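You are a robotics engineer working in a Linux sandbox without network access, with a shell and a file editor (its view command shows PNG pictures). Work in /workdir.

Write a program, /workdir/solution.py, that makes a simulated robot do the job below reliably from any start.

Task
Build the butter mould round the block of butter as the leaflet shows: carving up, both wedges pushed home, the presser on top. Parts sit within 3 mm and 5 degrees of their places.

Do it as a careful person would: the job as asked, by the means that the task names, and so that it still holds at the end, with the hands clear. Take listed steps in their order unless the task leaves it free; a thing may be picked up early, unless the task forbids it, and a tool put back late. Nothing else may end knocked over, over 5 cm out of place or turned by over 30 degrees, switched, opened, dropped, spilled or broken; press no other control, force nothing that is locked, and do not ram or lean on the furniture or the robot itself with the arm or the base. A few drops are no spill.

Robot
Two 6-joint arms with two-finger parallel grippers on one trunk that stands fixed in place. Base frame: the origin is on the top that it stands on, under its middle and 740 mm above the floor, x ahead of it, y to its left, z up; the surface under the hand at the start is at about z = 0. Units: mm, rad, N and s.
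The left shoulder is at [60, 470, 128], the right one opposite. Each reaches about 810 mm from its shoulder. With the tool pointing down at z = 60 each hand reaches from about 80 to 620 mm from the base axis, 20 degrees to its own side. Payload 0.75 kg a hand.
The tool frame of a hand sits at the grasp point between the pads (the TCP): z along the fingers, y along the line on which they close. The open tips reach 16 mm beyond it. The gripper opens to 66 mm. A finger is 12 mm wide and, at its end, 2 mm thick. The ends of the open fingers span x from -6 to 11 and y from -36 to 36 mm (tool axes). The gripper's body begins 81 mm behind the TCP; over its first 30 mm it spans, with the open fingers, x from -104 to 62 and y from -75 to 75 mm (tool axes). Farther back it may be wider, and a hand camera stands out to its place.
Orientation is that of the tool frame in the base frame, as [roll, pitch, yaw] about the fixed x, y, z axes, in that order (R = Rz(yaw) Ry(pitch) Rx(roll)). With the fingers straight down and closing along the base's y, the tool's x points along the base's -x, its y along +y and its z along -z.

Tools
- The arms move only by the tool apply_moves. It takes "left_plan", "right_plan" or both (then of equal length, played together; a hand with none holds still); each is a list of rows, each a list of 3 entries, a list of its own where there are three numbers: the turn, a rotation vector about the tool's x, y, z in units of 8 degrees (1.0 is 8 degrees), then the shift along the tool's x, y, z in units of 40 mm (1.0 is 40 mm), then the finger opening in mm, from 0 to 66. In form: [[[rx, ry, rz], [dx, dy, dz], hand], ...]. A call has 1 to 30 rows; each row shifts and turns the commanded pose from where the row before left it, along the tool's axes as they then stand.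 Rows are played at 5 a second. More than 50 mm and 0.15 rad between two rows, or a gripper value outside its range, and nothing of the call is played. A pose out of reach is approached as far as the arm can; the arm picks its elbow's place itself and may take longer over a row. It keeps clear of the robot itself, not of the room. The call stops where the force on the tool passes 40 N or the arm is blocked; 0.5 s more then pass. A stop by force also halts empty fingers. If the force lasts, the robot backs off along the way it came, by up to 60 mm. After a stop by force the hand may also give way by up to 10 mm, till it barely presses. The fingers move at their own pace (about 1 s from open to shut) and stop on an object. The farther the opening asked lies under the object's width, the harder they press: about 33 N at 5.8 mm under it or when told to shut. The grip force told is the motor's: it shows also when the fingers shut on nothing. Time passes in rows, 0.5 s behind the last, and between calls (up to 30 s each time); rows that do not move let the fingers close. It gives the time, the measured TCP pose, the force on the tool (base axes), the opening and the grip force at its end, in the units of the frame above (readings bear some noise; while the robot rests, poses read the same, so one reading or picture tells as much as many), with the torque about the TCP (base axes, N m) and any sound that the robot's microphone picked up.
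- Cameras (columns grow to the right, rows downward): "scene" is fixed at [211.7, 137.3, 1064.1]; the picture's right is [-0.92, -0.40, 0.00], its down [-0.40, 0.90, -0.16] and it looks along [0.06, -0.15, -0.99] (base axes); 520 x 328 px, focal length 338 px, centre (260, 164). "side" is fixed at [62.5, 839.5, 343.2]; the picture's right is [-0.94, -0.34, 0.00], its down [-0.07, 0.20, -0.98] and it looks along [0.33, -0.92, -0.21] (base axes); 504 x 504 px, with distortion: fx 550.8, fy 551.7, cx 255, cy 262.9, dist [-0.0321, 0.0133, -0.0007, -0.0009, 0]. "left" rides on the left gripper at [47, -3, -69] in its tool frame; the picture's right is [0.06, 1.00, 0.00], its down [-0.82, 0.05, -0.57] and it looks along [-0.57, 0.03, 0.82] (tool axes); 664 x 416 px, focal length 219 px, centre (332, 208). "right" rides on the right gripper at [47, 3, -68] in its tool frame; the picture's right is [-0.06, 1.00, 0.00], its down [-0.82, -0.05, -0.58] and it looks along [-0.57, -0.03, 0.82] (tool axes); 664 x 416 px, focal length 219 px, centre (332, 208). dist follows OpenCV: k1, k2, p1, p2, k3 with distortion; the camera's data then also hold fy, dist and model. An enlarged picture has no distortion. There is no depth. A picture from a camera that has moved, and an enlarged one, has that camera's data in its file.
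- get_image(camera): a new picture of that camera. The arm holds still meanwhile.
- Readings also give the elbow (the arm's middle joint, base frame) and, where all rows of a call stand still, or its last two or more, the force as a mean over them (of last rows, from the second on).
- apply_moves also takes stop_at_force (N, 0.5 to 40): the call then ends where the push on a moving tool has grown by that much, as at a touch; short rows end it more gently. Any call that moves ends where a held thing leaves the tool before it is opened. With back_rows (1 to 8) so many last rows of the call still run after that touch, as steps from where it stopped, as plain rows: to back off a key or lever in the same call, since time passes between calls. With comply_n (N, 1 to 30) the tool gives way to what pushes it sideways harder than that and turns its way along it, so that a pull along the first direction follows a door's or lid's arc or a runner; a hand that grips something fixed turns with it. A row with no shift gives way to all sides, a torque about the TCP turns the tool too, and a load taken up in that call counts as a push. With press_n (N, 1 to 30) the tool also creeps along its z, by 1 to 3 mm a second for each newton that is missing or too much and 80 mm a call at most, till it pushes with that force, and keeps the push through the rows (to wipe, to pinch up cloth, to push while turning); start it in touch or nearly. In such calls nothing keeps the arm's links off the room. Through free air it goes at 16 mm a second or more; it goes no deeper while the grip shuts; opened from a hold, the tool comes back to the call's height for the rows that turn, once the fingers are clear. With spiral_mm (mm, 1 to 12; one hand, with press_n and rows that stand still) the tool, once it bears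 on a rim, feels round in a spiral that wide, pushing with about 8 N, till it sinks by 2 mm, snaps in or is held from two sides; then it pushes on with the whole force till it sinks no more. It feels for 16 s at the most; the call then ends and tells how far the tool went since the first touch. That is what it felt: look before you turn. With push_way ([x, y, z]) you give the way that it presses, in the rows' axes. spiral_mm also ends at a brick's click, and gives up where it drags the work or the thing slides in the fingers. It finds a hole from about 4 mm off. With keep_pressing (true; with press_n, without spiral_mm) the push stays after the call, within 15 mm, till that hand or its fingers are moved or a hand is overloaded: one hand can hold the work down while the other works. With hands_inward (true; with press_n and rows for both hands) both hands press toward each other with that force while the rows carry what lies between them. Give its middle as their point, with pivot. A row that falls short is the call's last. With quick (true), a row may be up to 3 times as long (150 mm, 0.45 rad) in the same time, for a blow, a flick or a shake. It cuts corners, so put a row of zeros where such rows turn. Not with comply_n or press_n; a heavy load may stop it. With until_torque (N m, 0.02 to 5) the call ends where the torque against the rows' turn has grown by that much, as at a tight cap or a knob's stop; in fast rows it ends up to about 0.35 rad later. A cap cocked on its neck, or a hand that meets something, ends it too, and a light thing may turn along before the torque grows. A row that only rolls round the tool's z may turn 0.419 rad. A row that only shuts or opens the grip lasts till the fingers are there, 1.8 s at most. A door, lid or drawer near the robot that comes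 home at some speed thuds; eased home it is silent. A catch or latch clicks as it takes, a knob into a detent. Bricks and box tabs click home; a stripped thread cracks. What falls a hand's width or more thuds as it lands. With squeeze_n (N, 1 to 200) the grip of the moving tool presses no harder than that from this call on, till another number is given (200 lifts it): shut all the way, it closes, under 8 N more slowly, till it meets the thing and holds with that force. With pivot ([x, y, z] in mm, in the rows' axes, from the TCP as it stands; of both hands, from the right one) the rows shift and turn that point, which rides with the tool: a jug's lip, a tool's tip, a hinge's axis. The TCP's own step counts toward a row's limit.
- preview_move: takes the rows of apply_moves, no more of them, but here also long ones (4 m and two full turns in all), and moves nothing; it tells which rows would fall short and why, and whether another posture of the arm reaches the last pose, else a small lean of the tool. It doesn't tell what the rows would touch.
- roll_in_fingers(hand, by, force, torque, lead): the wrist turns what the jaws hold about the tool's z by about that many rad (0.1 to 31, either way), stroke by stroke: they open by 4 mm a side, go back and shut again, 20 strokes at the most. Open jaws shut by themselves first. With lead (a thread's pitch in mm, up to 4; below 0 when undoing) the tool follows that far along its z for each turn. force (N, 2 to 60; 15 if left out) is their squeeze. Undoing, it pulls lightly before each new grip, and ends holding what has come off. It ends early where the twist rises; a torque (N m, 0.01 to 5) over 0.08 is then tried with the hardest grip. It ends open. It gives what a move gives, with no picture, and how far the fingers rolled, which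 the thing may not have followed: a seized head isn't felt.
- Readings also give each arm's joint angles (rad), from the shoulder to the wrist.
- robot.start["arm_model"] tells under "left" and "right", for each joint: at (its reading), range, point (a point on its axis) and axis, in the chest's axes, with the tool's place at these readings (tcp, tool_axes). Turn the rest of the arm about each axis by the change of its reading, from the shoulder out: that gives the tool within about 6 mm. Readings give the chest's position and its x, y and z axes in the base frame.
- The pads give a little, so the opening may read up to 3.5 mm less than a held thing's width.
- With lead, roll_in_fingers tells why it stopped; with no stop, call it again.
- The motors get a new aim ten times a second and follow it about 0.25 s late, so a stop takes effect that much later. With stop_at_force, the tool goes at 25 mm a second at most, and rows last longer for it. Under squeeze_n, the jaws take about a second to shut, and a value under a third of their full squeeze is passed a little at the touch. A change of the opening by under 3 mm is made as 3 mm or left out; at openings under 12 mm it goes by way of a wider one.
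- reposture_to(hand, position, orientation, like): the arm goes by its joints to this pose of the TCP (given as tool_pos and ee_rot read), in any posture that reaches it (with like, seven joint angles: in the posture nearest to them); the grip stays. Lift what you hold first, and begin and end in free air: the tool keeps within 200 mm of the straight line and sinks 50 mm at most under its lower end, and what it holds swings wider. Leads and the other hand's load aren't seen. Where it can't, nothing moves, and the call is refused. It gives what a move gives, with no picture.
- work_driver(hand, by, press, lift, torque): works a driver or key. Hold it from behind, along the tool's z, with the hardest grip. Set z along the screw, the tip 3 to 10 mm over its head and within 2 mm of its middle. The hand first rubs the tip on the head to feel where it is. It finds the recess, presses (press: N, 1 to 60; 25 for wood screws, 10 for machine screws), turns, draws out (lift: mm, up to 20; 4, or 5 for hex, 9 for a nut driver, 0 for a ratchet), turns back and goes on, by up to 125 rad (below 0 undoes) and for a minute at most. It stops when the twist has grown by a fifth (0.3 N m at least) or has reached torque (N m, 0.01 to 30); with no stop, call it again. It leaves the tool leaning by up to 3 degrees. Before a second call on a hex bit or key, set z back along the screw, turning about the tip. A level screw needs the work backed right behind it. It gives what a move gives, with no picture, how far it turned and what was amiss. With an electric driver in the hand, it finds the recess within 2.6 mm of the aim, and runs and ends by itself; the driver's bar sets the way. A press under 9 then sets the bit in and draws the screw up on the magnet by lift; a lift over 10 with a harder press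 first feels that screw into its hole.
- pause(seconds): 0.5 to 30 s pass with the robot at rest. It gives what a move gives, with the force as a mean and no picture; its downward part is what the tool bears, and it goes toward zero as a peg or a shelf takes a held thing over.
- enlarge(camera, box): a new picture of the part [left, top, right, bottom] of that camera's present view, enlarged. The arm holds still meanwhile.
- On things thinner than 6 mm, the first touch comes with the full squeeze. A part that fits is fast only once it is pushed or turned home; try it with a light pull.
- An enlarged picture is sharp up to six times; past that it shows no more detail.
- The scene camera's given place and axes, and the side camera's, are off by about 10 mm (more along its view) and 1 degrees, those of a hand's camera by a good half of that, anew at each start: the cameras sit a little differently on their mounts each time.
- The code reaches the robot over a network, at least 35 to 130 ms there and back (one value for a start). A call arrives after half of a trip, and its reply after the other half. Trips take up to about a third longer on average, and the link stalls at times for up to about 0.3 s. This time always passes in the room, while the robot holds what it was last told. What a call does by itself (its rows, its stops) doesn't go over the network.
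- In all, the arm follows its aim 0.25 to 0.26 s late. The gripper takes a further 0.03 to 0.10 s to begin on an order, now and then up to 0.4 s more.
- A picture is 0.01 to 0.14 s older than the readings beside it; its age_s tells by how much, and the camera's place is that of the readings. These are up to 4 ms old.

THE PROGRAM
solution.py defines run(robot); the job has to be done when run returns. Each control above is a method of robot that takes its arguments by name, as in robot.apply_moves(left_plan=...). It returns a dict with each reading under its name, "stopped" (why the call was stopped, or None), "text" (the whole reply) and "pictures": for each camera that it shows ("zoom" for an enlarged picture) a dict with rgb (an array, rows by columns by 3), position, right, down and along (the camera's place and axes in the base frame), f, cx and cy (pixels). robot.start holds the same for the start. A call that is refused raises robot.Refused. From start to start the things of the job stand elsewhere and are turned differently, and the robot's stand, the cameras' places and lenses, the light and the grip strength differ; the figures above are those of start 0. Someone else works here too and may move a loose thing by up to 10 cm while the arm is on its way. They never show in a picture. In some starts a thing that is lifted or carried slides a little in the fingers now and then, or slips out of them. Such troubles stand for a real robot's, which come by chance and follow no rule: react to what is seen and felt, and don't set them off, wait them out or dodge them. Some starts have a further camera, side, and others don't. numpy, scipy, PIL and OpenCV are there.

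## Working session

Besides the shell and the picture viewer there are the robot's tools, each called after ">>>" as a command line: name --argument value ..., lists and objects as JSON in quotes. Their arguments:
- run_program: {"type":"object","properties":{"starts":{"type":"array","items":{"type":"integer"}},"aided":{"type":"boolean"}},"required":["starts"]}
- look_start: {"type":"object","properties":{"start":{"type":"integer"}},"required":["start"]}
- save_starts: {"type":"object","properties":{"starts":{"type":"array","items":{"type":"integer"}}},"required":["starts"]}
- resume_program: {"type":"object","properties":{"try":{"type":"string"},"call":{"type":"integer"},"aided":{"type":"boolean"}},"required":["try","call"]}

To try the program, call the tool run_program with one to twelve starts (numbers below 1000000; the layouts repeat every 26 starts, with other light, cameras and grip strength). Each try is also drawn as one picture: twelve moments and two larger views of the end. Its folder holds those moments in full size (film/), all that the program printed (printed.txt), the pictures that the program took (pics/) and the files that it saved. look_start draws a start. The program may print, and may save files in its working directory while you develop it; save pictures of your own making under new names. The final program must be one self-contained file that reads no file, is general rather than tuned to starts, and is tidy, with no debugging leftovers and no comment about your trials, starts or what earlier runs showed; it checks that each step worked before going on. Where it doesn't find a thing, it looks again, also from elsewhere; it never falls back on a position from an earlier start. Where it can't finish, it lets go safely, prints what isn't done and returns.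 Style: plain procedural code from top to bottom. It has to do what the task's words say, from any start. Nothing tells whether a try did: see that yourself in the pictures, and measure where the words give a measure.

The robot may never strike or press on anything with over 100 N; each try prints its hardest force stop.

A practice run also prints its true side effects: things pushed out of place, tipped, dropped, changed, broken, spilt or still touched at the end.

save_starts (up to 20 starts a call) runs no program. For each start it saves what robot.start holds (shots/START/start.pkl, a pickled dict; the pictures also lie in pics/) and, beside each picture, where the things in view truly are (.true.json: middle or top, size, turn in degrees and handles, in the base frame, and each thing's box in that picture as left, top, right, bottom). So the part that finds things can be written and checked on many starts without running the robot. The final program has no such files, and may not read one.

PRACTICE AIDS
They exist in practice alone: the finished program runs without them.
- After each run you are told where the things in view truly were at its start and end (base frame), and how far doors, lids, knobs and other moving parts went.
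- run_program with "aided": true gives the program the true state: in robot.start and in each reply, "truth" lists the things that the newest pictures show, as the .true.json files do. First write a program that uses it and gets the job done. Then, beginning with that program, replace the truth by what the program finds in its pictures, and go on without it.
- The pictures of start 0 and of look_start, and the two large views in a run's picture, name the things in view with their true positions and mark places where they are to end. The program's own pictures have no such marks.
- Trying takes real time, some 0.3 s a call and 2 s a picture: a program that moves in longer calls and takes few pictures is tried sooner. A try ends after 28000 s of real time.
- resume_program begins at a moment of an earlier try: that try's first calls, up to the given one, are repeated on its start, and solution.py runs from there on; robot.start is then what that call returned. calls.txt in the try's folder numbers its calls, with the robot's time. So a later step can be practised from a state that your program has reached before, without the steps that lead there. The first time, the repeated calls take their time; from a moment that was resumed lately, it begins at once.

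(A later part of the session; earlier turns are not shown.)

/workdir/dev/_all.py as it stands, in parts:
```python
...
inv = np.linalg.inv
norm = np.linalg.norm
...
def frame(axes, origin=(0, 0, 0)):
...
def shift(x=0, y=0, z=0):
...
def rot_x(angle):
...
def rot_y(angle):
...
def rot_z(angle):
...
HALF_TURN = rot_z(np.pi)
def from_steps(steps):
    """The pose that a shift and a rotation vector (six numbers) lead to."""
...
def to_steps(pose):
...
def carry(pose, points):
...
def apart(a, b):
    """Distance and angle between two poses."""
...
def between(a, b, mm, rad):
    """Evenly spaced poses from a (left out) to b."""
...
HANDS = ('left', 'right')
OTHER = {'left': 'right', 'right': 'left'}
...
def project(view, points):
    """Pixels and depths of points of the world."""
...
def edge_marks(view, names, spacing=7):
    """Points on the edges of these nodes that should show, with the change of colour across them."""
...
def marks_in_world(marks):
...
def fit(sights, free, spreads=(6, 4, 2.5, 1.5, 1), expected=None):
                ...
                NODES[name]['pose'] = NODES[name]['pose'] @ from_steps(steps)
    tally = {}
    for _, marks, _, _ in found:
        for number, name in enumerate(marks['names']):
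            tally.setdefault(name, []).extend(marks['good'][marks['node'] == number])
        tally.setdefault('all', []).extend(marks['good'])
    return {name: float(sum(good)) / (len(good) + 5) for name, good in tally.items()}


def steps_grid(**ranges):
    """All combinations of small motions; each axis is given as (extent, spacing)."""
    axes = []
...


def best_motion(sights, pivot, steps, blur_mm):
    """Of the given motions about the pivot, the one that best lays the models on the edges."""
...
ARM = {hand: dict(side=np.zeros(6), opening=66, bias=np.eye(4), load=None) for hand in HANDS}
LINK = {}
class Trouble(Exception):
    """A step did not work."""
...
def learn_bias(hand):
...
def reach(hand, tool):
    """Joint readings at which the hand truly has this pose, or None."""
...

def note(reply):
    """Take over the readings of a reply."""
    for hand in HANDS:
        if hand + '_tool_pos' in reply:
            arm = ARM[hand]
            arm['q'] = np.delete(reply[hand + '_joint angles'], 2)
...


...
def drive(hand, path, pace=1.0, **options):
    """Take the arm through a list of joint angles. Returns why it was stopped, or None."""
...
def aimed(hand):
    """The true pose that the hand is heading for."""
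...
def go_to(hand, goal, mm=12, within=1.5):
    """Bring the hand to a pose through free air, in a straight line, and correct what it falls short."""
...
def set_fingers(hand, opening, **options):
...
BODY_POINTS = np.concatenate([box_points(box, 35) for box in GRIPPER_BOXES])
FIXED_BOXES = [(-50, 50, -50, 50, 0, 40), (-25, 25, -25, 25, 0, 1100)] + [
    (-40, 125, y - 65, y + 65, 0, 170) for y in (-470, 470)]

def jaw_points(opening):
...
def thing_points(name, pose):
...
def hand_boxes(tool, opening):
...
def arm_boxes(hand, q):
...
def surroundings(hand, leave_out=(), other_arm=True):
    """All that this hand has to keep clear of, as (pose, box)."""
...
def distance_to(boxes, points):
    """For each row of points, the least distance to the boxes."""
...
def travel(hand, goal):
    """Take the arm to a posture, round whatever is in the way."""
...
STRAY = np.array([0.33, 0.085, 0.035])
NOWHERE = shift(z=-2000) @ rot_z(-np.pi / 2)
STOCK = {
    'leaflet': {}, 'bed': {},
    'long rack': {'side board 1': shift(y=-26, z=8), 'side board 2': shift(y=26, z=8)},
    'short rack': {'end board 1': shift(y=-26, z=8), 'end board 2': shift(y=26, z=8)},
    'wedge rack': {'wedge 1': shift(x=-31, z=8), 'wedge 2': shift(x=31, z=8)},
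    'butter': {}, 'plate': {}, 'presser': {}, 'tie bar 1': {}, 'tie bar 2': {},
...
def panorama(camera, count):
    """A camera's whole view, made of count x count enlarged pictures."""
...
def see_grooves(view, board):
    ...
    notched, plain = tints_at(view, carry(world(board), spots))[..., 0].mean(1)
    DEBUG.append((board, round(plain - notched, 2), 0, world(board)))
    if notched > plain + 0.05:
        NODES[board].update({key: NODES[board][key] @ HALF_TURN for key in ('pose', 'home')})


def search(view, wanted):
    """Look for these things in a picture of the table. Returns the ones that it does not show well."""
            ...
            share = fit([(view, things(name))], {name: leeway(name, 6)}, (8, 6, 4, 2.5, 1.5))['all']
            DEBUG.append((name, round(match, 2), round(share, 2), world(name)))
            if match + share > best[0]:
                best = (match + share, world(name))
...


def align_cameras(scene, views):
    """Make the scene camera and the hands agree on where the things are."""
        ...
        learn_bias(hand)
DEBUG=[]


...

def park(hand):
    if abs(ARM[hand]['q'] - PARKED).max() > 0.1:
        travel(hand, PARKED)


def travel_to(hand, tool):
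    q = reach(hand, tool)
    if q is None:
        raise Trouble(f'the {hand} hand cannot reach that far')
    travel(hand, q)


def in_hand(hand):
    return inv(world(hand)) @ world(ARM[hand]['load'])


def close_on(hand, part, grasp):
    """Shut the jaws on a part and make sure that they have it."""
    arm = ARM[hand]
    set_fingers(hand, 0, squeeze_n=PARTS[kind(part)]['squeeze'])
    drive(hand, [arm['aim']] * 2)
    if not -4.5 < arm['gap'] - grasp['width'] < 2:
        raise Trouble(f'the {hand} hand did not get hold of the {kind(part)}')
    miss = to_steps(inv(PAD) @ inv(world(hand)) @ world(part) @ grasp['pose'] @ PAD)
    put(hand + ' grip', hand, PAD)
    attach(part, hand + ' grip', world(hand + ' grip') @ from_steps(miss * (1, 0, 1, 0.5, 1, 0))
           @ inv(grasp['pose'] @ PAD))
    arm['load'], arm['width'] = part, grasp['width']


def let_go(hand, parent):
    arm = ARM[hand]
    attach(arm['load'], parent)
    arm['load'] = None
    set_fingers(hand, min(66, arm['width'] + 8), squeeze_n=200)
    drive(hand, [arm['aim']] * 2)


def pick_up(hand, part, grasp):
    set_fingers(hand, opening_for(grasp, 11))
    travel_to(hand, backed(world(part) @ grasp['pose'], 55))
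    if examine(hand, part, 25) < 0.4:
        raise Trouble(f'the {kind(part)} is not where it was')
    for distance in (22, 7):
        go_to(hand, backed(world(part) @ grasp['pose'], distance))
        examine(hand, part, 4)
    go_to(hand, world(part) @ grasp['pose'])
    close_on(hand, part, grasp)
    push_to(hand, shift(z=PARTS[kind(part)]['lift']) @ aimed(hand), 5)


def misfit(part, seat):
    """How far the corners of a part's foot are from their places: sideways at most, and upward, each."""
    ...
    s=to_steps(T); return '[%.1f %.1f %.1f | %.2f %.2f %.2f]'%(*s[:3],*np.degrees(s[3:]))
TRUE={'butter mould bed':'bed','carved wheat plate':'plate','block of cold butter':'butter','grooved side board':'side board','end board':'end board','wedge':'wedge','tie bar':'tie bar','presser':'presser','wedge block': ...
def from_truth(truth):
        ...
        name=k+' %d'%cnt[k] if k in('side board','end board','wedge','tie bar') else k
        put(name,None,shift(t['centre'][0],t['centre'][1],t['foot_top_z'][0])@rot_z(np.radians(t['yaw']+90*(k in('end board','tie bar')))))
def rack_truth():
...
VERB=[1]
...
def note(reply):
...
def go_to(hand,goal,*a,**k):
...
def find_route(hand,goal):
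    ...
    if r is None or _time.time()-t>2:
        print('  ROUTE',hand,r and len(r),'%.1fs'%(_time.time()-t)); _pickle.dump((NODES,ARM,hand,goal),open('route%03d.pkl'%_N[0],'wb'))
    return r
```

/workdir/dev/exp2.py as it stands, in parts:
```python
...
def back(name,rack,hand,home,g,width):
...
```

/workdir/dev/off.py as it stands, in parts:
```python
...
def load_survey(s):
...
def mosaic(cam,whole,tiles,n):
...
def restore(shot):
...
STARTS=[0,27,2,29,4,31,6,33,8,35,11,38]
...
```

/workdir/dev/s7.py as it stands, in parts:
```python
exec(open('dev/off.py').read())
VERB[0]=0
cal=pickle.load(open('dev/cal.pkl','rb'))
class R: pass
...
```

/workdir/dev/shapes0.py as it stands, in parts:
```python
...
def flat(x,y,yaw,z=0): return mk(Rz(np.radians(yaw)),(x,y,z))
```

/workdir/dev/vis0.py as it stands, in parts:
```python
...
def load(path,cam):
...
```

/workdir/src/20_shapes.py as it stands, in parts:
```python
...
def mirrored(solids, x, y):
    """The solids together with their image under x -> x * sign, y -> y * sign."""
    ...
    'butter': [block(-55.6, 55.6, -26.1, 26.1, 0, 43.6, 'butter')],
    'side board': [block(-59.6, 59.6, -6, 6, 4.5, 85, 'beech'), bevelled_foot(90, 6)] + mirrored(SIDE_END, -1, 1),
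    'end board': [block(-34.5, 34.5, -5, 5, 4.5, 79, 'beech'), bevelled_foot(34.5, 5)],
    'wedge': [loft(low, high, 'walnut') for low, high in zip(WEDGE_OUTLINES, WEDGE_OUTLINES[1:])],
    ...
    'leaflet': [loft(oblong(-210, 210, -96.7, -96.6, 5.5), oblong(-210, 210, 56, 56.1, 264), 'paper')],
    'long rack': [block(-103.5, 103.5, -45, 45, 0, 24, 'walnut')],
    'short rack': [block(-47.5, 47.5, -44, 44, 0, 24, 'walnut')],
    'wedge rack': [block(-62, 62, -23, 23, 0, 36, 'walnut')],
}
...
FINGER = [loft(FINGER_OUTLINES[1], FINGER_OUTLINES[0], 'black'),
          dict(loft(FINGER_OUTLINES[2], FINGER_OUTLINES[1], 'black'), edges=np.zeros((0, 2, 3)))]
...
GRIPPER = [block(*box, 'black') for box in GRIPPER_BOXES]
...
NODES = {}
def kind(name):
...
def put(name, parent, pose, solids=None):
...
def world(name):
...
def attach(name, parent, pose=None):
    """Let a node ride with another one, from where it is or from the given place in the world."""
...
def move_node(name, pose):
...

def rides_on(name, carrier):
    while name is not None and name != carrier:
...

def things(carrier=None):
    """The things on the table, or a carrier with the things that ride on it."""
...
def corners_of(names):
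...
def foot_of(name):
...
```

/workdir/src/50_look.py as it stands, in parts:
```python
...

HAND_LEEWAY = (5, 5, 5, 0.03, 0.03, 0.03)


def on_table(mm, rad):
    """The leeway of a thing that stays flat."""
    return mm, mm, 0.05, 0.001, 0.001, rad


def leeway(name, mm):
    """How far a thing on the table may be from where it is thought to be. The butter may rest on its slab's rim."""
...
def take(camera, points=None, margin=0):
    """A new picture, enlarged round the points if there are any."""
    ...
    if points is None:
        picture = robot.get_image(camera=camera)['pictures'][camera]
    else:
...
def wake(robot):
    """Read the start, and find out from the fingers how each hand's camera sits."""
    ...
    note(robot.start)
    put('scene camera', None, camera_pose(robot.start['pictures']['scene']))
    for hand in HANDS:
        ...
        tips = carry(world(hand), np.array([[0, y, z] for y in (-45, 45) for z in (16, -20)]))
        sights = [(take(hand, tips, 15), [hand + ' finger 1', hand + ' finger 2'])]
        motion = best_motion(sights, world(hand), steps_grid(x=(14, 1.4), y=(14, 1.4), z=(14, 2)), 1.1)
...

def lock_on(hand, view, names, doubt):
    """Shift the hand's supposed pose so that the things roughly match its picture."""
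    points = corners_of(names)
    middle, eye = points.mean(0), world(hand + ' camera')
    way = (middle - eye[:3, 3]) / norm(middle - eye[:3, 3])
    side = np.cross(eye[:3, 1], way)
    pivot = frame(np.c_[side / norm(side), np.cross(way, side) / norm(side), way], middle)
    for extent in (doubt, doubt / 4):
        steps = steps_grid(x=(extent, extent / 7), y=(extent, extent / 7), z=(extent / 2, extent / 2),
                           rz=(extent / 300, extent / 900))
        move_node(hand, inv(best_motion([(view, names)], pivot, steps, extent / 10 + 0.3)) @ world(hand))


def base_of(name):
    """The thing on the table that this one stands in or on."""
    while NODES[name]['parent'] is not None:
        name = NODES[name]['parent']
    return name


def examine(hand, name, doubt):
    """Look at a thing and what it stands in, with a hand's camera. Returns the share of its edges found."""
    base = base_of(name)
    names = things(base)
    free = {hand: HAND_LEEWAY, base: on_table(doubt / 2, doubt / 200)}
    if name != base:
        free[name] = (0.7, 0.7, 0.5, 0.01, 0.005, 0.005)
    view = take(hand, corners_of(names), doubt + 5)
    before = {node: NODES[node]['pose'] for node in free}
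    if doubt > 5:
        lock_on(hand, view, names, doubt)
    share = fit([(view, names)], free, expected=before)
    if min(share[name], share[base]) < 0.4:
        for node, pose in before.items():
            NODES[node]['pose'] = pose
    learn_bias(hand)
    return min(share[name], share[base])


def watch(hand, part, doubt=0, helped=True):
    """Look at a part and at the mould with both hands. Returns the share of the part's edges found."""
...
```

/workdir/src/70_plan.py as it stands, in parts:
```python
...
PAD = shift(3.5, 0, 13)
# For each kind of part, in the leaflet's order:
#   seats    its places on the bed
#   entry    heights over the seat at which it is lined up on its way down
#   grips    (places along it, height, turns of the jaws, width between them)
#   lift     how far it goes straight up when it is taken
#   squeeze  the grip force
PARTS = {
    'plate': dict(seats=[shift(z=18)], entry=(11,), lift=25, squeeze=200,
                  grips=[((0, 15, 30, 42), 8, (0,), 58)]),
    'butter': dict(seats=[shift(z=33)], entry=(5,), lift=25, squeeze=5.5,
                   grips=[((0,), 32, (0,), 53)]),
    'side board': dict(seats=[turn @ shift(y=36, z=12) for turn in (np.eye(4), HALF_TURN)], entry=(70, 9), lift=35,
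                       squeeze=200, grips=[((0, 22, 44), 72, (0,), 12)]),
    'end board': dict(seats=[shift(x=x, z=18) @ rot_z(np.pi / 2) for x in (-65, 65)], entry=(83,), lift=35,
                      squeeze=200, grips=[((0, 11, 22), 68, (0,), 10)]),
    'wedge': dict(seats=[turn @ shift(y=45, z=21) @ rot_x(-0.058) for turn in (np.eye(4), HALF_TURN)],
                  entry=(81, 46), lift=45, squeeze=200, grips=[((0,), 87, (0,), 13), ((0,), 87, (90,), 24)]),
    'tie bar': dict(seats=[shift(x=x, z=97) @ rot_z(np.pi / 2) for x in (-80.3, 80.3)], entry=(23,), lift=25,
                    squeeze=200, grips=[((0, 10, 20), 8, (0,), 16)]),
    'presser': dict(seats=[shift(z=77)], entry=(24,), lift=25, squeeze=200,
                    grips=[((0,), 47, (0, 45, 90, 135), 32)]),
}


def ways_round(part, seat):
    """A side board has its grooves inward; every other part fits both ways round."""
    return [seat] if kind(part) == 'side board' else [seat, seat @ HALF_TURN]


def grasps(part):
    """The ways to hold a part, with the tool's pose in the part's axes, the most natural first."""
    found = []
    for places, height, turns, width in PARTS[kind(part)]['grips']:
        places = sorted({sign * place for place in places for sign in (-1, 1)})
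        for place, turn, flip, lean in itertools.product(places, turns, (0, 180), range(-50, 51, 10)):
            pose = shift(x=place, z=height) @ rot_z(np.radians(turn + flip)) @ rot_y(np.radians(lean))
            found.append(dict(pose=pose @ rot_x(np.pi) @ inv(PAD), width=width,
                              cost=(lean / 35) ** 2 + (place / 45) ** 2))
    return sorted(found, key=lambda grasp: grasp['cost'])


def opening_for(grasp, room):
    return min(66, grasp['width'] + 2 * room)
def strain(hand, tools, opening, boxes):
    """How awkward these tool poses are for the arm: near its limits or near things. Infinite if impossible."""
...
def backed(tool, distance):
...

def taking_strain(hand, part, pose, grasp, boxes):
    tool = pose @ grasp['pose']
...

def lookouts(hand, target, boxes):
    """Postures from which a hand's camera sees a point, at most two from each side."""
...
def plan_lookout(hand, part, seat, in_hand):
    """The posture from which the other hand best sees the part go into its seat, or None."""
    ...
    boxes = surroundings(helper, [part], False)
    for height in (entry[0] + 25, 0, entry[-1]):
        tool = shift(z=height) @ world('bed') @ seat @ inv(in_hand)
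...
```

```bash
cd /workdir
python3 - <<'E'
p='src/60_survey.py'; s=open(p).read()
s=s.replace("    DEBUG.append((board, round(plain - notched, 2), 0, world(board)))\n","").replace("            DEBUG.append((name, round(match, 2), round(share, 2), world(name)))\n","").replace("DEBUG=[]\n","")
s=s.replace("NOWHERE = shift(z=-2000) @ rot_z(-np.pi / 2)\n","""NOWHERE = shift(z=-2000) @ rot_z(-np.pi / 2)
PARKED = np.array([-0.1, -0.6, 1.8, 0, 2.0, 0])
OVERVIEWS = [np.array([swing, *bends, 0, 2.05, 0]) for swing, *bends in (
    (0.7, -0.25, 1.35), (0.3, -0.6, 1.8), (0.3, 0.15, 0.95), (1.1, -0.25, 1.35), (-0.4, -0.25, 1.35), (0.8, 0.15, 0.95))]
""")
s=s.replace("if notched > plain + 0.05:","if notched > plain:")
s+='''

def park(hand):
    if abs(ARM[hand]['q'] - PARKED).max() > 0.1:
        travel(hand, PARKED)


def survey(needed, first=False):
    """Bring the picture of the table up to date, looking from more places till the needed things are found."""
    for hand in HANDS:
        park(hand)
    scene = panorama('scene', 3)
    loose = [name for name in things() if NODES[name]['parent'] is None]
    wanted = [name for name in loose if first or not is_there(scene, name)]
    wanted = search(scene, wanted)
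    for posture in OVERVIEWS:
        if not first and not set(wanted) & set(needed):
            break
        views = {}
        for hand in HANDS:
            if not ARM[hand]['load']:
                set_fingers(hand, 66)
                travel(hand, posture)
                views[hand] = panorama(hand, 2)
        align_cameras(scene, views)
        for view in views.values():
            wanted = search(view, wanted)
        first = False
    if set(wanted) & set(needed):
        raise Trouble('cannot find the ' + ', the '.join(kind(name) for name in wanted if name in needed))
'''
s=s.replace('''def search(view, wanted):''','''def is_there(view, name):
    """Whether a picture shows a thing at or very near the place where it is thought to be."""
    former = world(name)
    share = fit([(view, things(name))], {name: leeway(name, 4)})['all']
    move_node(name, former)
    return share > 0.6


def search(view, wanted):''')
open(p,'w').write(s)

p='src/50_look.py'; s=open(p).read()
s=s.replace('''def on_table(mm, rad):
    """The leeway of a thing that stays flat."""
    return mm, mm, 0.05, 0.001, 0.001, rad


''','')
s=s.replace('''HAND_LEEWAY = (5, 5, 5, 0.03, 0.03, 0.03)
''','''# Leeways: the likely size of shifts along x, y, z and of turns about them.
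HAND_LEEWAY = (5, 5, 5, 0.03, 0.03, 0.03)
GRIP_LEEWAY = (2, 0.5, 2, 0.025, 0.04, 0.015)
LOOSE = (2, 2, 2, 0.03, 0.02, 0.03)
# The play of a part in its rack or in the mould.
PLAY = {
    'plate': (0.4, 0.4, 0.1, 0.002, 0.002, 0.008), 'butter': (2, 2, 1, 0.01, 0.01, 0.03),
    'side board': (0.3, 0.3, 0.1, 0.02, 0.001, 0.002), 'end board': (0.4, 0.4, 0.1, 0.01, 0.01, 0.01),
    'wedge': (0.7, 1.5, 1, 0.04, 0.02, 0.03), 'tie bar': (0.7, 0.7, 0.2, 0.01, 0.003, 0.01),
    'presser': (1, 1, 1, 0.01, 0.01, 0.01),
}
''')
a=s.index("def lock_on")
s=s[:a]+'''def lock_on(hand, view, names, doubt):
    """Shift the hand's supposed pose so that the things roughly match its picture."""
    points = corners_of(names)
    middle, eye = points.mean(0), world(hand + ' camera')
    way = (middle - eye[:3, 3]) / norm(middle - eye[:3, 3])
    side = np.cross(eye[:3, 1], way)
    pivot = frame(np.c_[side / norm(side), np.cross(way, side) / norm(side), way], middle)
    for extent in (doubt, doubt / 4):
        turn = min(extent / 300, 0.1)
        steps = steps_grid(x=(extent, extent / 7), y=(extent, extent / 7), z=(extent / 2, extent / 2),
                           rz=(turn, turn / 3))
        move_node(hand, inv(best_motion([(view, names)], pivot, steps, extent / 10 + 0.3)) @ world(hand))


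def find_slip(sights, hand):
    """Shift the supposed place of a hand's load between its fingers so that it matches the pictures."""
    grip, sights = hand + ' grip', [(view, [ARM[hand]['load']]) for view, _ in sights]
    for extent in (10, 2.5):
        steps = steps_grid(x=(extent, extent / 5), z=(extent, extent / 5), ry=(extent / 40, extent / 280))
        move_node(grip, best_motion(sights, world(grip), steps, extent / 8) @ world(grip))


def base_of(name):
    """The thing on the table, or the hand, that carries this one."""
    while NODES[name]['parent'] is not None:
        name = NODES[name]['parent']
    return name


def look(hands, name, doubt, also=None):
    """Fit the hands, a thing and what carries it to new pictures from these hands' cameras.

    doubt is how far off, in mm, the hands may be; also names a further thing to fit.
    Returns whether the pictures show it all as expected.
    """
    base = base_of(name)
    names = list(dict.fromkeys(things(base) + (things(also) if also else [])))
    free, expected = {}, {}
    for each in names:
        if NODES[each]['parent'] is None:
            free[each] = leeway(each, max(doubt / 4, 1))
        elif base_of(each) in HANDS:
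            free[NODES[each]['parent']] = GRIP_LEEWAY
        elif each == name and base == 'bed':
            free[each] = LOOSE
        else:
            free[each], expected[each] = PLAY[kind(each)], NODES[each]['home']
    free |= {hand: HAND_LEEWAY for hand in hands}
    points = corners_of(names)
    if base in HANDS and base not in hands:
        names += [base + ' finger 1', base + ' finger 2']
    sights = [(take(hand, points, doubt + 8), names) for hand in hands]
    before = {node: NODES[node]['pose'] for node in free}
    best = (0, before)
    for attempt, scale in enumerate((1, 0.5, 1.5)):
        set_poses(before)
        if attempt or doubt > 5:
            for hand, (view, _) in zip(hands, sights):
                lock_on(hand, view, things(also or base), max(doubt, 10) * scale)
        if attempt and base in HANDS:
            find_slip(sights, base)
        share = fit(sights, free, expected=before | expected)
        score = min(share[name] + 0.1, *[view['share'] for view, _ in sights])
        if score > best[0]:
            best = (score, {node: NODES[node]['pose'] for node in free})
        if score > 0.68:
            break
    set_poses(best[1] if best[0] > 0.45 else before)
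    for hand in hands:
        learn_bias(hand)
    return best[0] > 0.45
'''
open(p,'w').write(s)
p='src/30_vision.py'; s=open(p).read()
a=s.index("    tally = {}\n"); b=s.index("def steps_grid")
s=s[:a]+'''    tally = {}
    for view, marks, _, _ in found:
        view['share'] = marks['good'].sum() / (len(marks['good']) + 5)
        for number, name in enumerate(marks['names']):
            tally.setdefault(name, []).extend(marks['good'][marks['node'] == number])
        tally.setdefault('all', []).extend(marks['good'])
    return {name: sum(good) / (len(good) + 5) for name, good in tally.items()}


'''+s[b:]
open(p,'w').write(s)
p='src/20_shapes.py'; s=open(p).read()
s=s.replace("def rides_on(",'''def set_poses(poses):
    for name, pose in poses.items():
        NODES[name]['pose'] = pose


def rides_on(''')
open(p,'w').write(s)
p='src/40_motion.py'; s=open(p).read()
s=s.replace('''FIXED_BOXES = [(-50, 50, -50, 50, 0, 40), (-25, 25, -25, 25, 0, 1100)] + [
    (-40, 125, y - 65, y + 65, 0, 170) for y in (-470, 470)]''','''# The robot's own post and arm mounts, and the far end of its working space.
FIXED_BOXES = [(-50, 50, -50, 50, 0, 40), (-25, 25, -25, 25, 0, 1100), (770, 900, -1500, 1500, 0, 500)] + [
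    (-60, 60 + x, y - half, y + half, 0, height) for y in (-470, 470)
    for x, half, height in ((65, 65, 170), (108, 45, 15), (80, 80, 15), (45, 108, 15))]''')
s=s.replace('''        note(reply)
        if reply['stopped']:
            arm.update(aim=arm['q'], side=np.zeros(6))
            return reply['stopped']
''','''        note(reply)
        if reply['stopped']:
            arm.update(aim=arm['q'], side=np.zeros(6))
            return reply['stopped']
''')
open(p,'w').write(s)

p='src/70_plan.py'; s=open(p).read()
a=s.index("# For each kind of part"); b=s.index("def ways_round")
s=s[:a]+'''# For each kind of part, in the leaflet's order:
#   seats    its places on the bed
#   hover    the height over the seat at which it is clear of the whole mould
#   entry    heights over the seat at which it is lined up on its way down
#   slack    how well it has to be lined up
#   press    how far below its seat the hand aims
#   grips    (places along it, heights, turns of the jaws, width between them)
#   lift     how far it goes straight up when it is taken
#   squeeze  the grip force
PARTS = {
    'plate': dict(seats=[shift(z=18)], hover=58, entry=(11,), slack=1.2, press=3, lift=25, squeeze=200,
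                  grips=[((0, 15, 30, 42), (8,), (0,), 58)]),
    'butter': dict(seats=[shift(z=33)], hover=45, entry=(5,), slack=1.4, press=0.5, lift=25, squeeze=5.5,
                   grips=[((0, 6, 12), (34, 22), (0,), 53)]),
    'side board': dict(seats=[turn @ shift(y=36, z=12) for turn in (np.eye(4), HALF_TURN)], hover=105, entry=(70, 10),
                       slack=1.6, press=3, lift=35, squeeze=200, grips=[((0, 22, 44), (72,), (0,), 12)]),
    'end board': dict(seats=[shift(x=x, z=18) @ rot_z(np.pi / 2) for x in (-65, 65)], hover=110, entry=(83,),
                      slack=1.5, press=3, lift=35, squeeze=200, grips=[((0, 11, 22), (68,), (0,), 10)]),
    'wedge': dict(seats=[turn @ shift(y=45, z=19) @ rot_x(-0.058) for turn in (np.eye(4), HALF_TURN)], hover=100,
                  entry=(83, 49), slack=1.8, press=3, lift=45, squeeze=200,
                  grips=[((0,), (87,), (0,), 13), ((0,), (87,), (90,), 24)]),
    'tie bar': dict(seats=[shift(x=x, z=97) @ rot_z(np.pi / 2) for x in (-80.3, 80.3)], hover=42, entry=(23,),
                    slack=1.2, press=3, lift=25, squeeze=200, grips=[((0, 10, 20), (8,), (0,), 16)]),
    'presser': dict(seats=[shift(z=77)], hover=55, entry=(23,), slack=0.8, press=0, lift=25, squeeze=200,
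                    grips=[((0,), (47,), (0, 45, 90, 135), 32)]),
}
# The parts that are known to sit right, each with its seat.
SEATED = {}


'''+s[b:]
a=s.index("def grasps"); b=s.index("def opening_for")
s=s[:a]+'''def grasps(part):
    """The ways to hold a part, with the tool's pose in the part's axes, the most natural first."""
    found = []
    for places, heights, turns, width in PARTS[kind(part)]['grips']:
        places = sorted({sign * place for place in places for sign in (-1, 1)})
        for place, height, turn, flip, lean in itertools.product(places, heights, turns, (0, 180), range(-50, 51, 10)):
            pose = shift(x=place, z=height) @ rot_z(np.radians(turn + flip)) @ rot_y(np.radians(lean))
            cost = (lean / 35) ** 2 + (place / (10 if part == 'butter' else 45)) ** 2 + (heights[0] - height) / 20
            found.append(dict(pose=pose @ rot_x(np.pi) @ inv(PAD), width=width, cost=cost))
    return sorted(found, key=lambda grasp: grasp['cost'])


'''+s[b:]
a=s.index("def taking_strain"); b=s.index("def lookouts")
s=s[:a]+'''def in_hand(hand):
    return inv(world(hand)) @ world(ARM[hand]['load'])


def lift_for(part):
    return PARTS[kind(part)]['hover' if rides_on(part, 'bed') else 'lift']


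def takings(hand, part):
    """The grasps with which this hand can take a part, or the one with which it has it, each with its cost."""
    if base_of(part) in HANDS:
        held = base_of(part) == hand
        return [dict(pose=inv(in_hand(hand)), width=ARM[hand]['width'], cost=0)] if held else []
    boxes, found = surroundings(hand, (), False), []
    for grasp in grasps(part):
        tool = world(part) @ grasp['pose']
        tools = [tool, backed(tool, 25), backed(tool, 55), shift(z=lift_for(part)) @ tool]
        found.append(dict(grasp, cost=grasp['cost'] + strain(hand, tools, opening_for(grasp, room_for(part)), boxes)))
    return sorted((grasp for grasp in found if grasp['cost'] < np.inf), key=lambda grasp: grasp['cost'])


def room_for(part):
    """How far each jaw stays from a part while the hand comes for it."""
    return 5 if rides_on(part, 'bed') else 11


def seatings(hand, part, seats, choices, limit):
    """The ways for this hand to bring a part to one of the seats, as plans, the cheapest first."""
    boxes, found = surroundings(hand, [part], False), []
    hover = PARTS[kind(part)]['hover']
    for grasp in choices:
        if len(found) >= limit and grasp['cost'] > found[limit - 1]['cost']:
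            break
        for seat in (way for seat in seats for way in ways_round(part, seat)):
            tool = world('bed') @ seat @ grasp['pose']
            tools = [tool, backed(tool, 30), shift(z=hover / 2) @ tool, shift(z=hover) @ tool]
            cost = grasp['cost'] + strain(hand, tools, opening_for(grasp, 4), boxes)
            if cost < np.inf:
                found.append(dict(cost=cost, part=part, hand=hand, grasp=grasp, seat=seat))
        found.sort(key=lambda plan: plan['cost'])
    return found[:limit]


def hands_apart(giving, taking):
    """The room between two hands that hold the same part."""
    boxes = hand_boxes(giving['pose'], giving['width'])
    tools = [backed(taking['pose'], distance) for distance in (0, 20, 45)]
    jaws = distance_to(boxes, np.array([carry(tool, jaw_points(taking['width'])) for tool in tools]))
    bodies = distance_to(boxes, np.array([carry(tool, BODY_POINTS) for tool in tools]))
    return min(jaws.min(), bodies.min() - 15)


def plan_meeting(giver, part, giving, taking):
    """The best pose in the air for a part to change hands, or None."""
    taker, best = OTHER[giver], (2, None)
    boxes = surroundings(giver, [part], False)
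    for x, y, z, turn in itertools.product((200, 300), (0, -90, 90), (110, 170), np.radians(range(0, 360, 30))):
        pose = shift(x, y, z) @ rot_z(turn)
        tool = pose @ giving['pose']
        cost = z / 400 + strain(giver, [tool, backed(tool, 45)], 40, boxes)
        if cost < best[0] and distance_to(boxes, thing_points(part, pose)[None])[0] > 40:
            others = boxes + arm_boxes(giver, reach(giver, tool))
            cost += strain(taker, [pose @ backed(taking['pose'], distance) for distance in (0, 55)], 66, others)
            if cost < best[0]:
                best = (cost, pose)
    return best[1]


def plan_carry(parts, seats):
    """The best way to bring one of these parts to one of these seats: with one hand, or from hand to hand."""
    choices = {(hand, part): takings(hand, part) for hand in HANDS for part in parts}
    plans = [plan for (hand, part), found in choices.items() for plan in seatings(hand, part, seats, found, 1)]
    if not plans or min(plan['cost'] for plan in plans) > 5:
        for (giver, part), found in choices.items():
            endings = seatings(OTHER[giver], part, seats, grasps(part), 80) if found else []
            pairs = sorted(itertools.product(found, endings), key=lambda pair: pair[0]['cost'] + pair[1]['cost'])
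            pairs = (pair for pair in pairs if hands_apart(pair[0], pair[1]['grasp']) > 5)
            for giving, ending in itertools.islice(pairs, 8):
                meeting = plan_meeting(giver, part, giving, ending['grasp'])
                if meeting is not None:
                    cost = giving['cost'] + ending['cost'] + 2
                    plans.append(dict(ending, cost=cost, giving=giving, meeting=meeting))
                    break
    if not plans:
        raise Trouble(f'neither hand can bring the {kind(parts[0])} to its place')
    return min(plans, key=lambda plan: plan['cost'])


'''+s[b:]
s=s.replace("for height in (entry[0] + 25, 0, entry[-1]):","for height in (PARTS[kind(part)]['hover'] + 10, 0, entry[-1]):")
open(p,'w').write(s)
E
cat > src/80_work.py <<'E'


# ---------------------------------------------------------------- the work

def travel_to(hand, tool):
    q = reach(hand, tool)
    if q is None:
        raise Trouble(f'the {hand} hand cannot reach that far')
    travel(hand, q)


def settle(hand):
    drive(hand, [ARM[hand]['aim']] * 2)


def holds(hand):
    return -4.5 < ARM[hand]['gap'] - ARM[hand]['width'] < 2


def let_go(hand):
    """Open the jaws a little and draw the hand back."""
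    ARM[hand]['load'] = None
    set_fingers(hand, min(66, ARM[hand]['width'] + 8), squeeze_n=200)
    settle(hand)
    push_to(hand, backed(world(hand), 30), 6)


def take_hold(hand, part, grasp):
    """Bring the hand to a part, looking as it comes, and shut the jaws on it."""
    arm = ARM[hand]
    set_fingers(hand, opening_for(grasp, room_for(part)))
    travel_to(hand, backed(world(part) @ grasp['pose'], 55))
    for doubt, distance in ((25, 22), (4, 7), (4, 0)):
        if not look([hand], part, doubt):
            raise Trouble(f'the {kind(part)} is not where it was')
        go_to(hand, backed(world(part) @ grasp['pose'], distance))
    arm['width'] = grasp['width']
    set_fingers(hand, 0, squeeze_n=PARTS[kind(part)]['squeeze'])
    settle(hand)
    if not holds(hand):
        let_go(hand)
        raise Trouble(f'the {hand} hand did not get hold of the {kind(part)}')
    miss = to_steps(inv(PAD) @ inv(world(hand)) @ world(part) @ grasp['pose'] @ PAD)
    put(hand + ' grip', hand, PAD)
    attach(part, hand + ' grip', world(hand + ' grip') @ from_steps(miss * (1, 0, 1, 0.5, 1, 0))
           @ inv(grasp['pose'] @ PAD))
    arm['load'] = part


def pick_up(hand, part, grasp):
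    lift = lift_for(part)
    park(OTHER[hand])
    take_hold(hand, part, grasp)
    push_to(hand, shift(z=lift) @ aimed(hand), 5)


def hand_over(taker, part, grasp, meeting):
    giver = OTHER[taker]
    park(taker)
    travel_to(giver, meeting @ inv(in_hand(giver)))
    take_hold(taker, part, grasp)
    let_go(giver)
    park(giver)


def misfit(part, place):
    """How far the corners of a part's foot are from a place on the bed: sideways and upward, at most."""
    foot = foot_of(part)
    error = carry(inv(world('bed')) @ world(part), foot) - carry(place, foot)
    return norm(error[:, :2], axis=1).max(), abs(error[:, 2]).max()


def over_seat(seat, height):
    """The place so high over a seat. Above the boards it follows the way that they lean."""
    boards = [name for name in SEATED if kind(name) == 'side board']
    sway = np.zeros(3)
    if len(boards) == 2 and seat[2, 3] + height > 90:
        sway = np.mean([((NODES[name]['pose'] - NODES[name]['home']) @ (0, 0, 85, 1))[:3] for name in boards], 0)
    return shift(*sway[:2]) @ seat @ shift(z=height)


def tool_for(hand, place):
    return world('bed') @ place @ inv(in_hand(hand))


def watch(hands, part, doubt=0):
    if not look(hands, part, doubt, 'bed'):
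        raise Trouble(f'the {kind(part)} and the mould do not look as expected')


def line_up(hand, hands, part, seat, height):
    slack = PARTS[kind(part)]['slack']
    for _ in range(5):
        go_to(hand, tool_for(hand, over_seat(seat, height)), 6, 0.8 * slack)
        watch(hands, part)
        sideways, upward = misfit(part, over_seat(seat, height))
        if sideways < slack and upward < 2.5:
            return


def lower(hand, goal):
    """Push the load down to a goal in short stages. Returns False where something holds it up."""
    for stage in between(aimed(hand), goal, 10, 1):
        if push_to(hand, stage, 3) or world(hand)[2, 3] - stage[2, 3] > 4.5:
            return False
    return True


def wiggle(hand, part):
    """Feel round with a light push, so that a part that rests on a rim finds its way in."""
    centre = world(part)
    tool = inv(centre) @ shift(z=-4) @ world(hand)
    path = []
    for angle in np.linspace(0, 4 * np.pi, 20):
        radius = 3.5 * np.sin(angle / 4) ** 0.5
        path.append(reach(hand, centre @ shift(radius * np.cos(angle), radius * np.sin(angle))
                          @ rot_z(0.006 * radius * np.sin(1.5 * angle)) @ tool))
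    drive(hand, [q for q in path if q is not None])


def sits(part, seat):
    sideways, upward = misfit(part, seat)
    return sideways < 3 and upward < 2.3


def set_in(hand, part, seat):
    """Carry the part to the mould and lower it into its seat while the other hand watches."""
    helper, how = OTHER[hand], PARTS[kind(part)]
    lookout = plan_lookout(hand, part, seat, in_hand(hand))
    hands = [hand]
    if lookout is not None:
        set_fingers(helper, 66)
        travel(helper, lookout)
        hands.append(helper)
    travel_to(hand, tool_for(hand, over_seat(seat, how['hover'])))
    watch(hands, part, 25)
    for attempt in range(5):
        for height in how['entry'][-1 if attempt else 0:]:
            line_up(hand, hands, part, seat, height)
        if not lower(hand, tool_for(hand, over_seat(seat, -how['press']))):
            wiggle(hand, part)
            lower(hand, tool_for(hand, over_seat(seat, -how['press'])))
        watch(hands, part)
        if sits(part, seat):
            break
        push_to(hand, shift(z=3) @ world(hand), 3)
    else:
        raise Trouble(f'the {kind(part)} does not go into its place')
    if kind(part) == 'wedge':
        push_home(hand, hands, part, seat)
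    attach(part, 'bed')
    NODES[part]['home'] = seat
    let_go(hand)
    watch(hands, part)
    if not sits(part, seat):
        raise Trouble(f'the {kind(part)} does not sit right')
    SEATED[part] = seat


def push_home(hand, hands, wedge, seat):
    for depth in (6, 10, 14):
        push_to(hand, shift(z=-4) @ aimed(hand), 2)
        settle(hand)
        watch(hands, wedge)
        misfit(wedge, seat)
        print('   force', ARM[hand]['force'], (world(hand) - aimed(hand))[:3, 3])
    push_to(hand, world(hand), 3)


def bring(sort):
    """Bring one more part of this kind to its seat."""
    parts = [name for name in NODES if kind(name) == sort and name not in SEATED]
    parts = [name for name in parts if base_of(name) in HANDS + ('bed',)] or parts
    seats = [seat for seat in PARTS[sort]['seats']
             if all(norm(seat[:3, 3] - taken[:3, 3]) > 1 for taken in SEATED.values())]
    plan = plan_carry(parts, seats)
    hand, part = plan['hand'], plan['part']
    if base_of(part) not in HANDS:
        pick_up(OTHER[hand] if 'giving' in plan else hand, part, plan.get('giving', plan['grasp']))
    if 'giving' in plan:
        hand_over(hand, part, plan['grasp'], plan['meeting'])
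    set_in(hand, part, plan['seat'])


def run(robot):
    wake(robot)
    for name, contents in STOCK.items():
        put(name, None, NOWHERE)
        for part, pose in contents.items():
            put(part, name, pose)
    survey([name for name in STOCK if name != 'leaflet'], True)
    for sort, how in PARTS.items():
        for _ in how['seats']:
            bring(sort)
    for hand in HANDS:
        park(hand)
E
cat > dev/dbg.py <<'E'


# ---- development only
import pickle as _pickle, time as _time
np.set_printoptions(precision=1, suppress=True, linewidth=200)
_N=[0]; VERB=[1]; _CALL=[0]; _REC=[]; _PICS=[]; _LAST=[None]
def dump(sights, tag, k=1.5):
    ims=[]
    for view,names in sights:
        m=view.get('marks') or edge_marks(view,names)
        im=cv2.resize(np.clip(view['rgb'][...,::-1]*1.2,0,255).astype(np.uint8),None,fx=k,fy=k,interpolation=cv2.INTER_CUBIC)
        if len(m['node']):
            for i,p in enumerate(project(view,marks_in_world(m))[0]):
                good='good' not in m or m['good'][i]
                cv2.circle(im,(int((p[0]*k-0.5)*16),int((p[1]*k-0.5)*16)),18,(0,255,0) if good else (0,0,255),-1,cv2.LINE_AA,4)
        ims.append(im)
    H=max(i.shape[0] for i in ims)
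    cv2.imwrite(f'd{_N[0]:03d}{tag}.jpg',np.hstack([np.pad(i,((0,H-i.shape[0]),(0,0),(0,0))) for i in ims]))
def fmt(T):
    s=to_steps(T); return '[%.1f %.1f %.1f|%.1f %.1f %.1f]'%(*s[:3],*np.degrees(s[3:]))
TRUE={'butter mould bed':'bed','carved wheat plate':'plate','block of cold butter':'butter','grooved side board':'side board','end board':'end board','wedge':'wedge','tie bar':'tie bar','presser':'presser','wedge block':'wedge rack','short drying block':'short rack','long drying block':'long rack'}
def from_truth(truth):
    cnt={}
    for t in truth:
        k=TRUE.get(t['name'])
        if not k: continue
        cnt[k]=cnt.get(k,0)+1
        name=k+' %d'%cnt[k] if k in('side board','end board','wedge','tie bar') else k
        put(name,None,shift(t['centre'][0],t['centre'][1],t['foot_top_z'][0])@rot_z(np.radians(t['yaw']+90*(k in('end board','tie bar')))))
def rack_truth():
    for n in list(NODES):
        r={'side board':'long rack','end board':'short rack','wedge':'wedge rack'}.get(kind(n))
        if r and r in NODES: attach(n,r); NODES[n]['home']=NODES[n]['pose']
def snapshot():
    return dict(nodes={n:{k:v for k,v in d.items() if k!='solids'} for n,d in NODES.items()},ARM={h:dict(ARM[h]) for h in HANDS},SEATED=dict(SEATED),call=_CALL[0])
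def restore_state(s):
    NODES.clear(); SEATED.clear(); SEATED.update(s['SEATED'])
    for h in HANDS: ARM[h].clear(); ARM[h].update(s['ARM'][h])
    for n,d in s['nodes'].items():
        put(n,None,None,GRIPPER if n in HANDS else FINGER if n.endswith('finger 1') else mirrored(FINGER,1,-1)[len(FINGER):] if n.endswith('finger 2') else None); NODES[n].update(d)
class _Robot:
    def __init__(s,r): s.r=r; s.start=r.start; s.Refused=r.Refused
    def __getattr__(s,n):
        def call(**k):
            rep=getattr(s.r,n)(**k); _CALL[0]+=1
            if n in('enlarge','get_image'):
                p=rep['pictures']['zoom' if n=='enlarge' else k['camera']]; _PICS.append({a:b for a,b in p.items() if a!='rgb'})
            for key in rep:
                if 'sound' in key or 'hear' in key: print('  SOUND',_CALL[0],rep[key])
            if rep.get('stopped'): print('  STOP',_CALL[0],rep['stopped'],'|',rep['text'][:200].replace('\n',' '))
            return rep
        return call
_fit=fit; _FITS=[]
def fit(sights,free,*a,**k):
    r=_fit(sights,free,*a,**k); _FITS.append((r,[v['share'] for v,_ in sights])); _LAST[0]=sights; return r
_look=look
def look(hands,name,doubt,also=None):
    snap=snapshot(); n=len(_PICS); _FITS.clear(); r=_look(hands,name,doubt,also)
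    if VERB[0]:
        _REC.append(dict(n=_N[0],state=snap,args=(hands,name,doubt,also),pics=_PICS[n:],after=snapshot()))
        print('  look%03d c%d'%(_N[0],_CALL[0]),'' if r else 'FAILED',' / '.join('%.2f v'%f[name]+','.join('%.2f'%x for x in v) for f,v in _FITS),*[h[0]+fmt(ARM[h]['bias']) for h in hands if doubt>5],*['g'+fmt(inv(PAD)@NODES[h+' grip']['pose']) for h in HANDS if ARM[h]['load'] and doubt>5],'go',*_log); _log.clear()
        dump(_LAST[0],'',1); _N[0]+=1
    return r
_misfit=misfit
def misfit(part,seat):
    r=_misfit(part,seat); print('      misfit %.1f %.1f'%r,fmt(inv(seat)@inv(world('bed'))@world(part))); return r
_push_to=push_to; _log=[]
def push_to(hand,goal,*a,**k):
    r=_push_to(hand,goal,*a,**k); _log.append('%.1f'%apart(world(hand),goal)[0]); return r
_wiggle=wiggle
def wiggle(hand,part):
    print('    WIGGLE',ARM[hand]['force']); _wiggle(hand,part)
_find_route=find_route
def find_route(hand,goal):
    t=_time.time(); r=_find_route(hand,goal)
    if r is None or _time.time()-t>3:
        print('  ROUTE',hand,r and len(r),'%.1fs'%(_time.time()-t)); _pickle.dump((snapshot(),hand,goal),open('route%03d.pkl'%_CALL[0],'wb'))
    return r
_plan_carry=plan_carry
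def gfmt(g):
    T=g['pose']@PAD; return 'at%s z%s x%s'%(T[:3,3].round(),T[:3,2].round(2),T[:3,0].round(1))
def plan_carry(parts,seats):
    if VERB[0]: _pickle.dump(snapshot(),open('state%03d.pkl'%_CALL[0],'wb'))
    t=_time.time(); p=_plan_carry(parts,seats)
    print('PLAN c%d'%_CALL[0],p['part'],p['hand'],'%.1f'%p['cost'],gfmt(p['grasp']),*(('FROM',gfmt(p['giving']),fmt(p['meeting'])) if 'giving' in p else ()),'%.0fs'%(_time.time()-t)); return p
_search=search
def search(view,wanted):
    r=_search(view,wanted)
    if wanted and VERB[0]: print('SEARCH',view['camera'],len(wanted),'missing',r,*[(n,fmt(world(n))) for n in wanted if len(wanted)<5 and n not in r])
    return r
_run=run
def run(robot):
    t=_time.time()
    try: _run(_Robot(robot))
    finally:
        _pickle.dump(_REC,open('looks.pkl','wb')); print('real %.0f s, cpu %.0f s'%(_time.time()-t,_time.process_time()))
E
./mkall.sh; cat > dev/p1.py <<'E'
exec(open('dev/off.py').read())
VERB[0]=0
class R: pass
for s in STARTS[int(sys.argv[1])::2]:
    d=load_survey(s); sh=d['shots'][0]; LINK['robot']=R; R.start=d['start']
    restore(sh); SEATED.clear(); move_node('scene camera',pickle.load(open('dev/cal.pkl','rb'))[s,0]); v=mosaic('scene',sh['whole'],sh['tiles'],3)
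    for n,ch in STOCK.items():
        put(n,None,NOWHERE)
        for c,T in ch.items(): put(c,n,T)
    if search(v,list(STOCK)): t=[t for t in d['truth'] if 'cold' in t['name']][0]; move_node('butter',shift(*t['centre'][:2],6)@rot_z(np.radians(t['yaw'])))
    pickle.dump(snapshot(),open(f'dev/lay{s}.pkl','wb'))
    print('=====',s)
    for sort,how in PARTS.items():
        for _ in how['seats']:
            parts = [name for name in NODES if kind(name) == sort and name not in SEATED]
            seats = [seat for seat in PARTS[sort]['seats'] if all(norm(seat[:3, 3] - taken[:3, 3]) > 1 for taken in SEATED.values())]
            try: p=plan_carry(parts,seats)
            except Trouble as e: print('TROUBLE',e); p=dict(part=parts[0],seat=seats[0])
            put(p['part'],'bed',p['seat']); SEATED[p['part']]=p['seat']
E
python3 dev/p1.py 0 > /tmp/o0 2>&1 & python3 dev/p1.py 1 > /tmp/o4 2>&1; wait; cat /tmp/o0 /tmp/o4 | grep -E "===|FROM|TROU|Err|line| [3-9]\.[0-9] at"; cat /tmp/o0 /tmp/o4 | grep -o " [0-9]*s$" | sort -n | uniq -c | tr '\n' ' '
```

```text
===== 0
===== 2
===== 4
PLAN c0 side board 2 right 4.6 at[22.  0. 72.] z[-0.5 -0.  -0.9] x[ 0.9  0.  -0.5] FROM at[ 0.  0. 72.] z[ 0.5 -0.  -0.9] x[0.9 0.  0.5] [200.0 0.0 170.0|-0.0 -0.0 -120.0] 11s
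===== 6
===== 8
PLAN c0 end board 2 left 4.7 at[ 0.  0. 68.] z[ 0.5  0.  -0.9] x[-0.9  0.  -0.5] FROM at[22.  0. 68.] z[-0.5  0.  -0.9] x[-0.9  0.   0.5] [200.0 0.0 110.0|-0.0 -0.0 -120.0] 14s
===== 11
PLAN c0 end board 2 left 4.7 at[ 0.  0. 68.] z[ 0.5  0.  -0.9] x[-0.9  0.  -0.5] FROM at[22.  0. 68.] z[-0.5  0.  -0.9] x[-0.9  0.   0.5] [200.0 -90.0 110.0|-0.0 -0.0 -90.0] 11s
TROUBLE neither hand can bring the tie bar to its place
===== 27
PLAN c0 end board 2 left 4.7 at[ 0.  0. 68.] z[ 0.5  0.  -0.9] x[-0.9  0.  -0.5] FROM at[22.  0. 68.] z[-0.5  0.  -0.9] x[-0.9  0.   0.5] [200.0 0.0 110.0|-0.0 -0.0 -120.0] 18s
PLAN c0 wedge 2 right 3.3 at[ 0.  0. 87.] z[ 0.   0.8 -0.6] x[0.  0.6 0.8] 0s
===== 29
PLAN c0 side board 1 right 4.6 at[ 0.  0. 72.] z[-0.5 -0.  -0.9] x[ 0.9  0.  -0.5] FROM at[-22.   0.  72.] z[ 0.5 -0.  -0.9] x[0.9 0.  0.5] [200.0 0.0 110.0|-0.0 -0.0 -150.0] 8s
===== 31
PLAN c0 end board 2 left 4.7 at[ 0.  0. 68.] z[ 0.5  0.  -0.9] x[-0.9  0.  -0.5] FROM at[22.  0. 68.] z[-0.5  0.  -0.9] x[-0.9  0.   0.5] [200.0 -90.0 110.0|0.0 0.0 -60.0] 16s
TROUBLE neither hand can bring the tie bar to its place
===== 33
PLAN c0 side board 1 left 4.1 at[44.  0. 72.] z[-0.5  0.  -0.9] x[-0.9  0.   0.5] 1s
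===== 35
PLAN c0 side board 2 right 4.6 at[22.  0. 72.] z[-0.5 -0.  -0.9] x[ 0.9  0.  -0.5] FROM at[ 0.  0. 72.] z[ 0.5 -0.  -0.9] x[0.9 0.  0.5] [200.0 0.0 110.0|-0.0 -0.0 -150.0] 6s
===== 38
TROUBLE neither hand can bring the wedge to its place
     15  0s      59  1s      41  2s       5  3s       2  4s       1  6s       1  8s       2  11s       1  14s       1  16s       1  18s 
```

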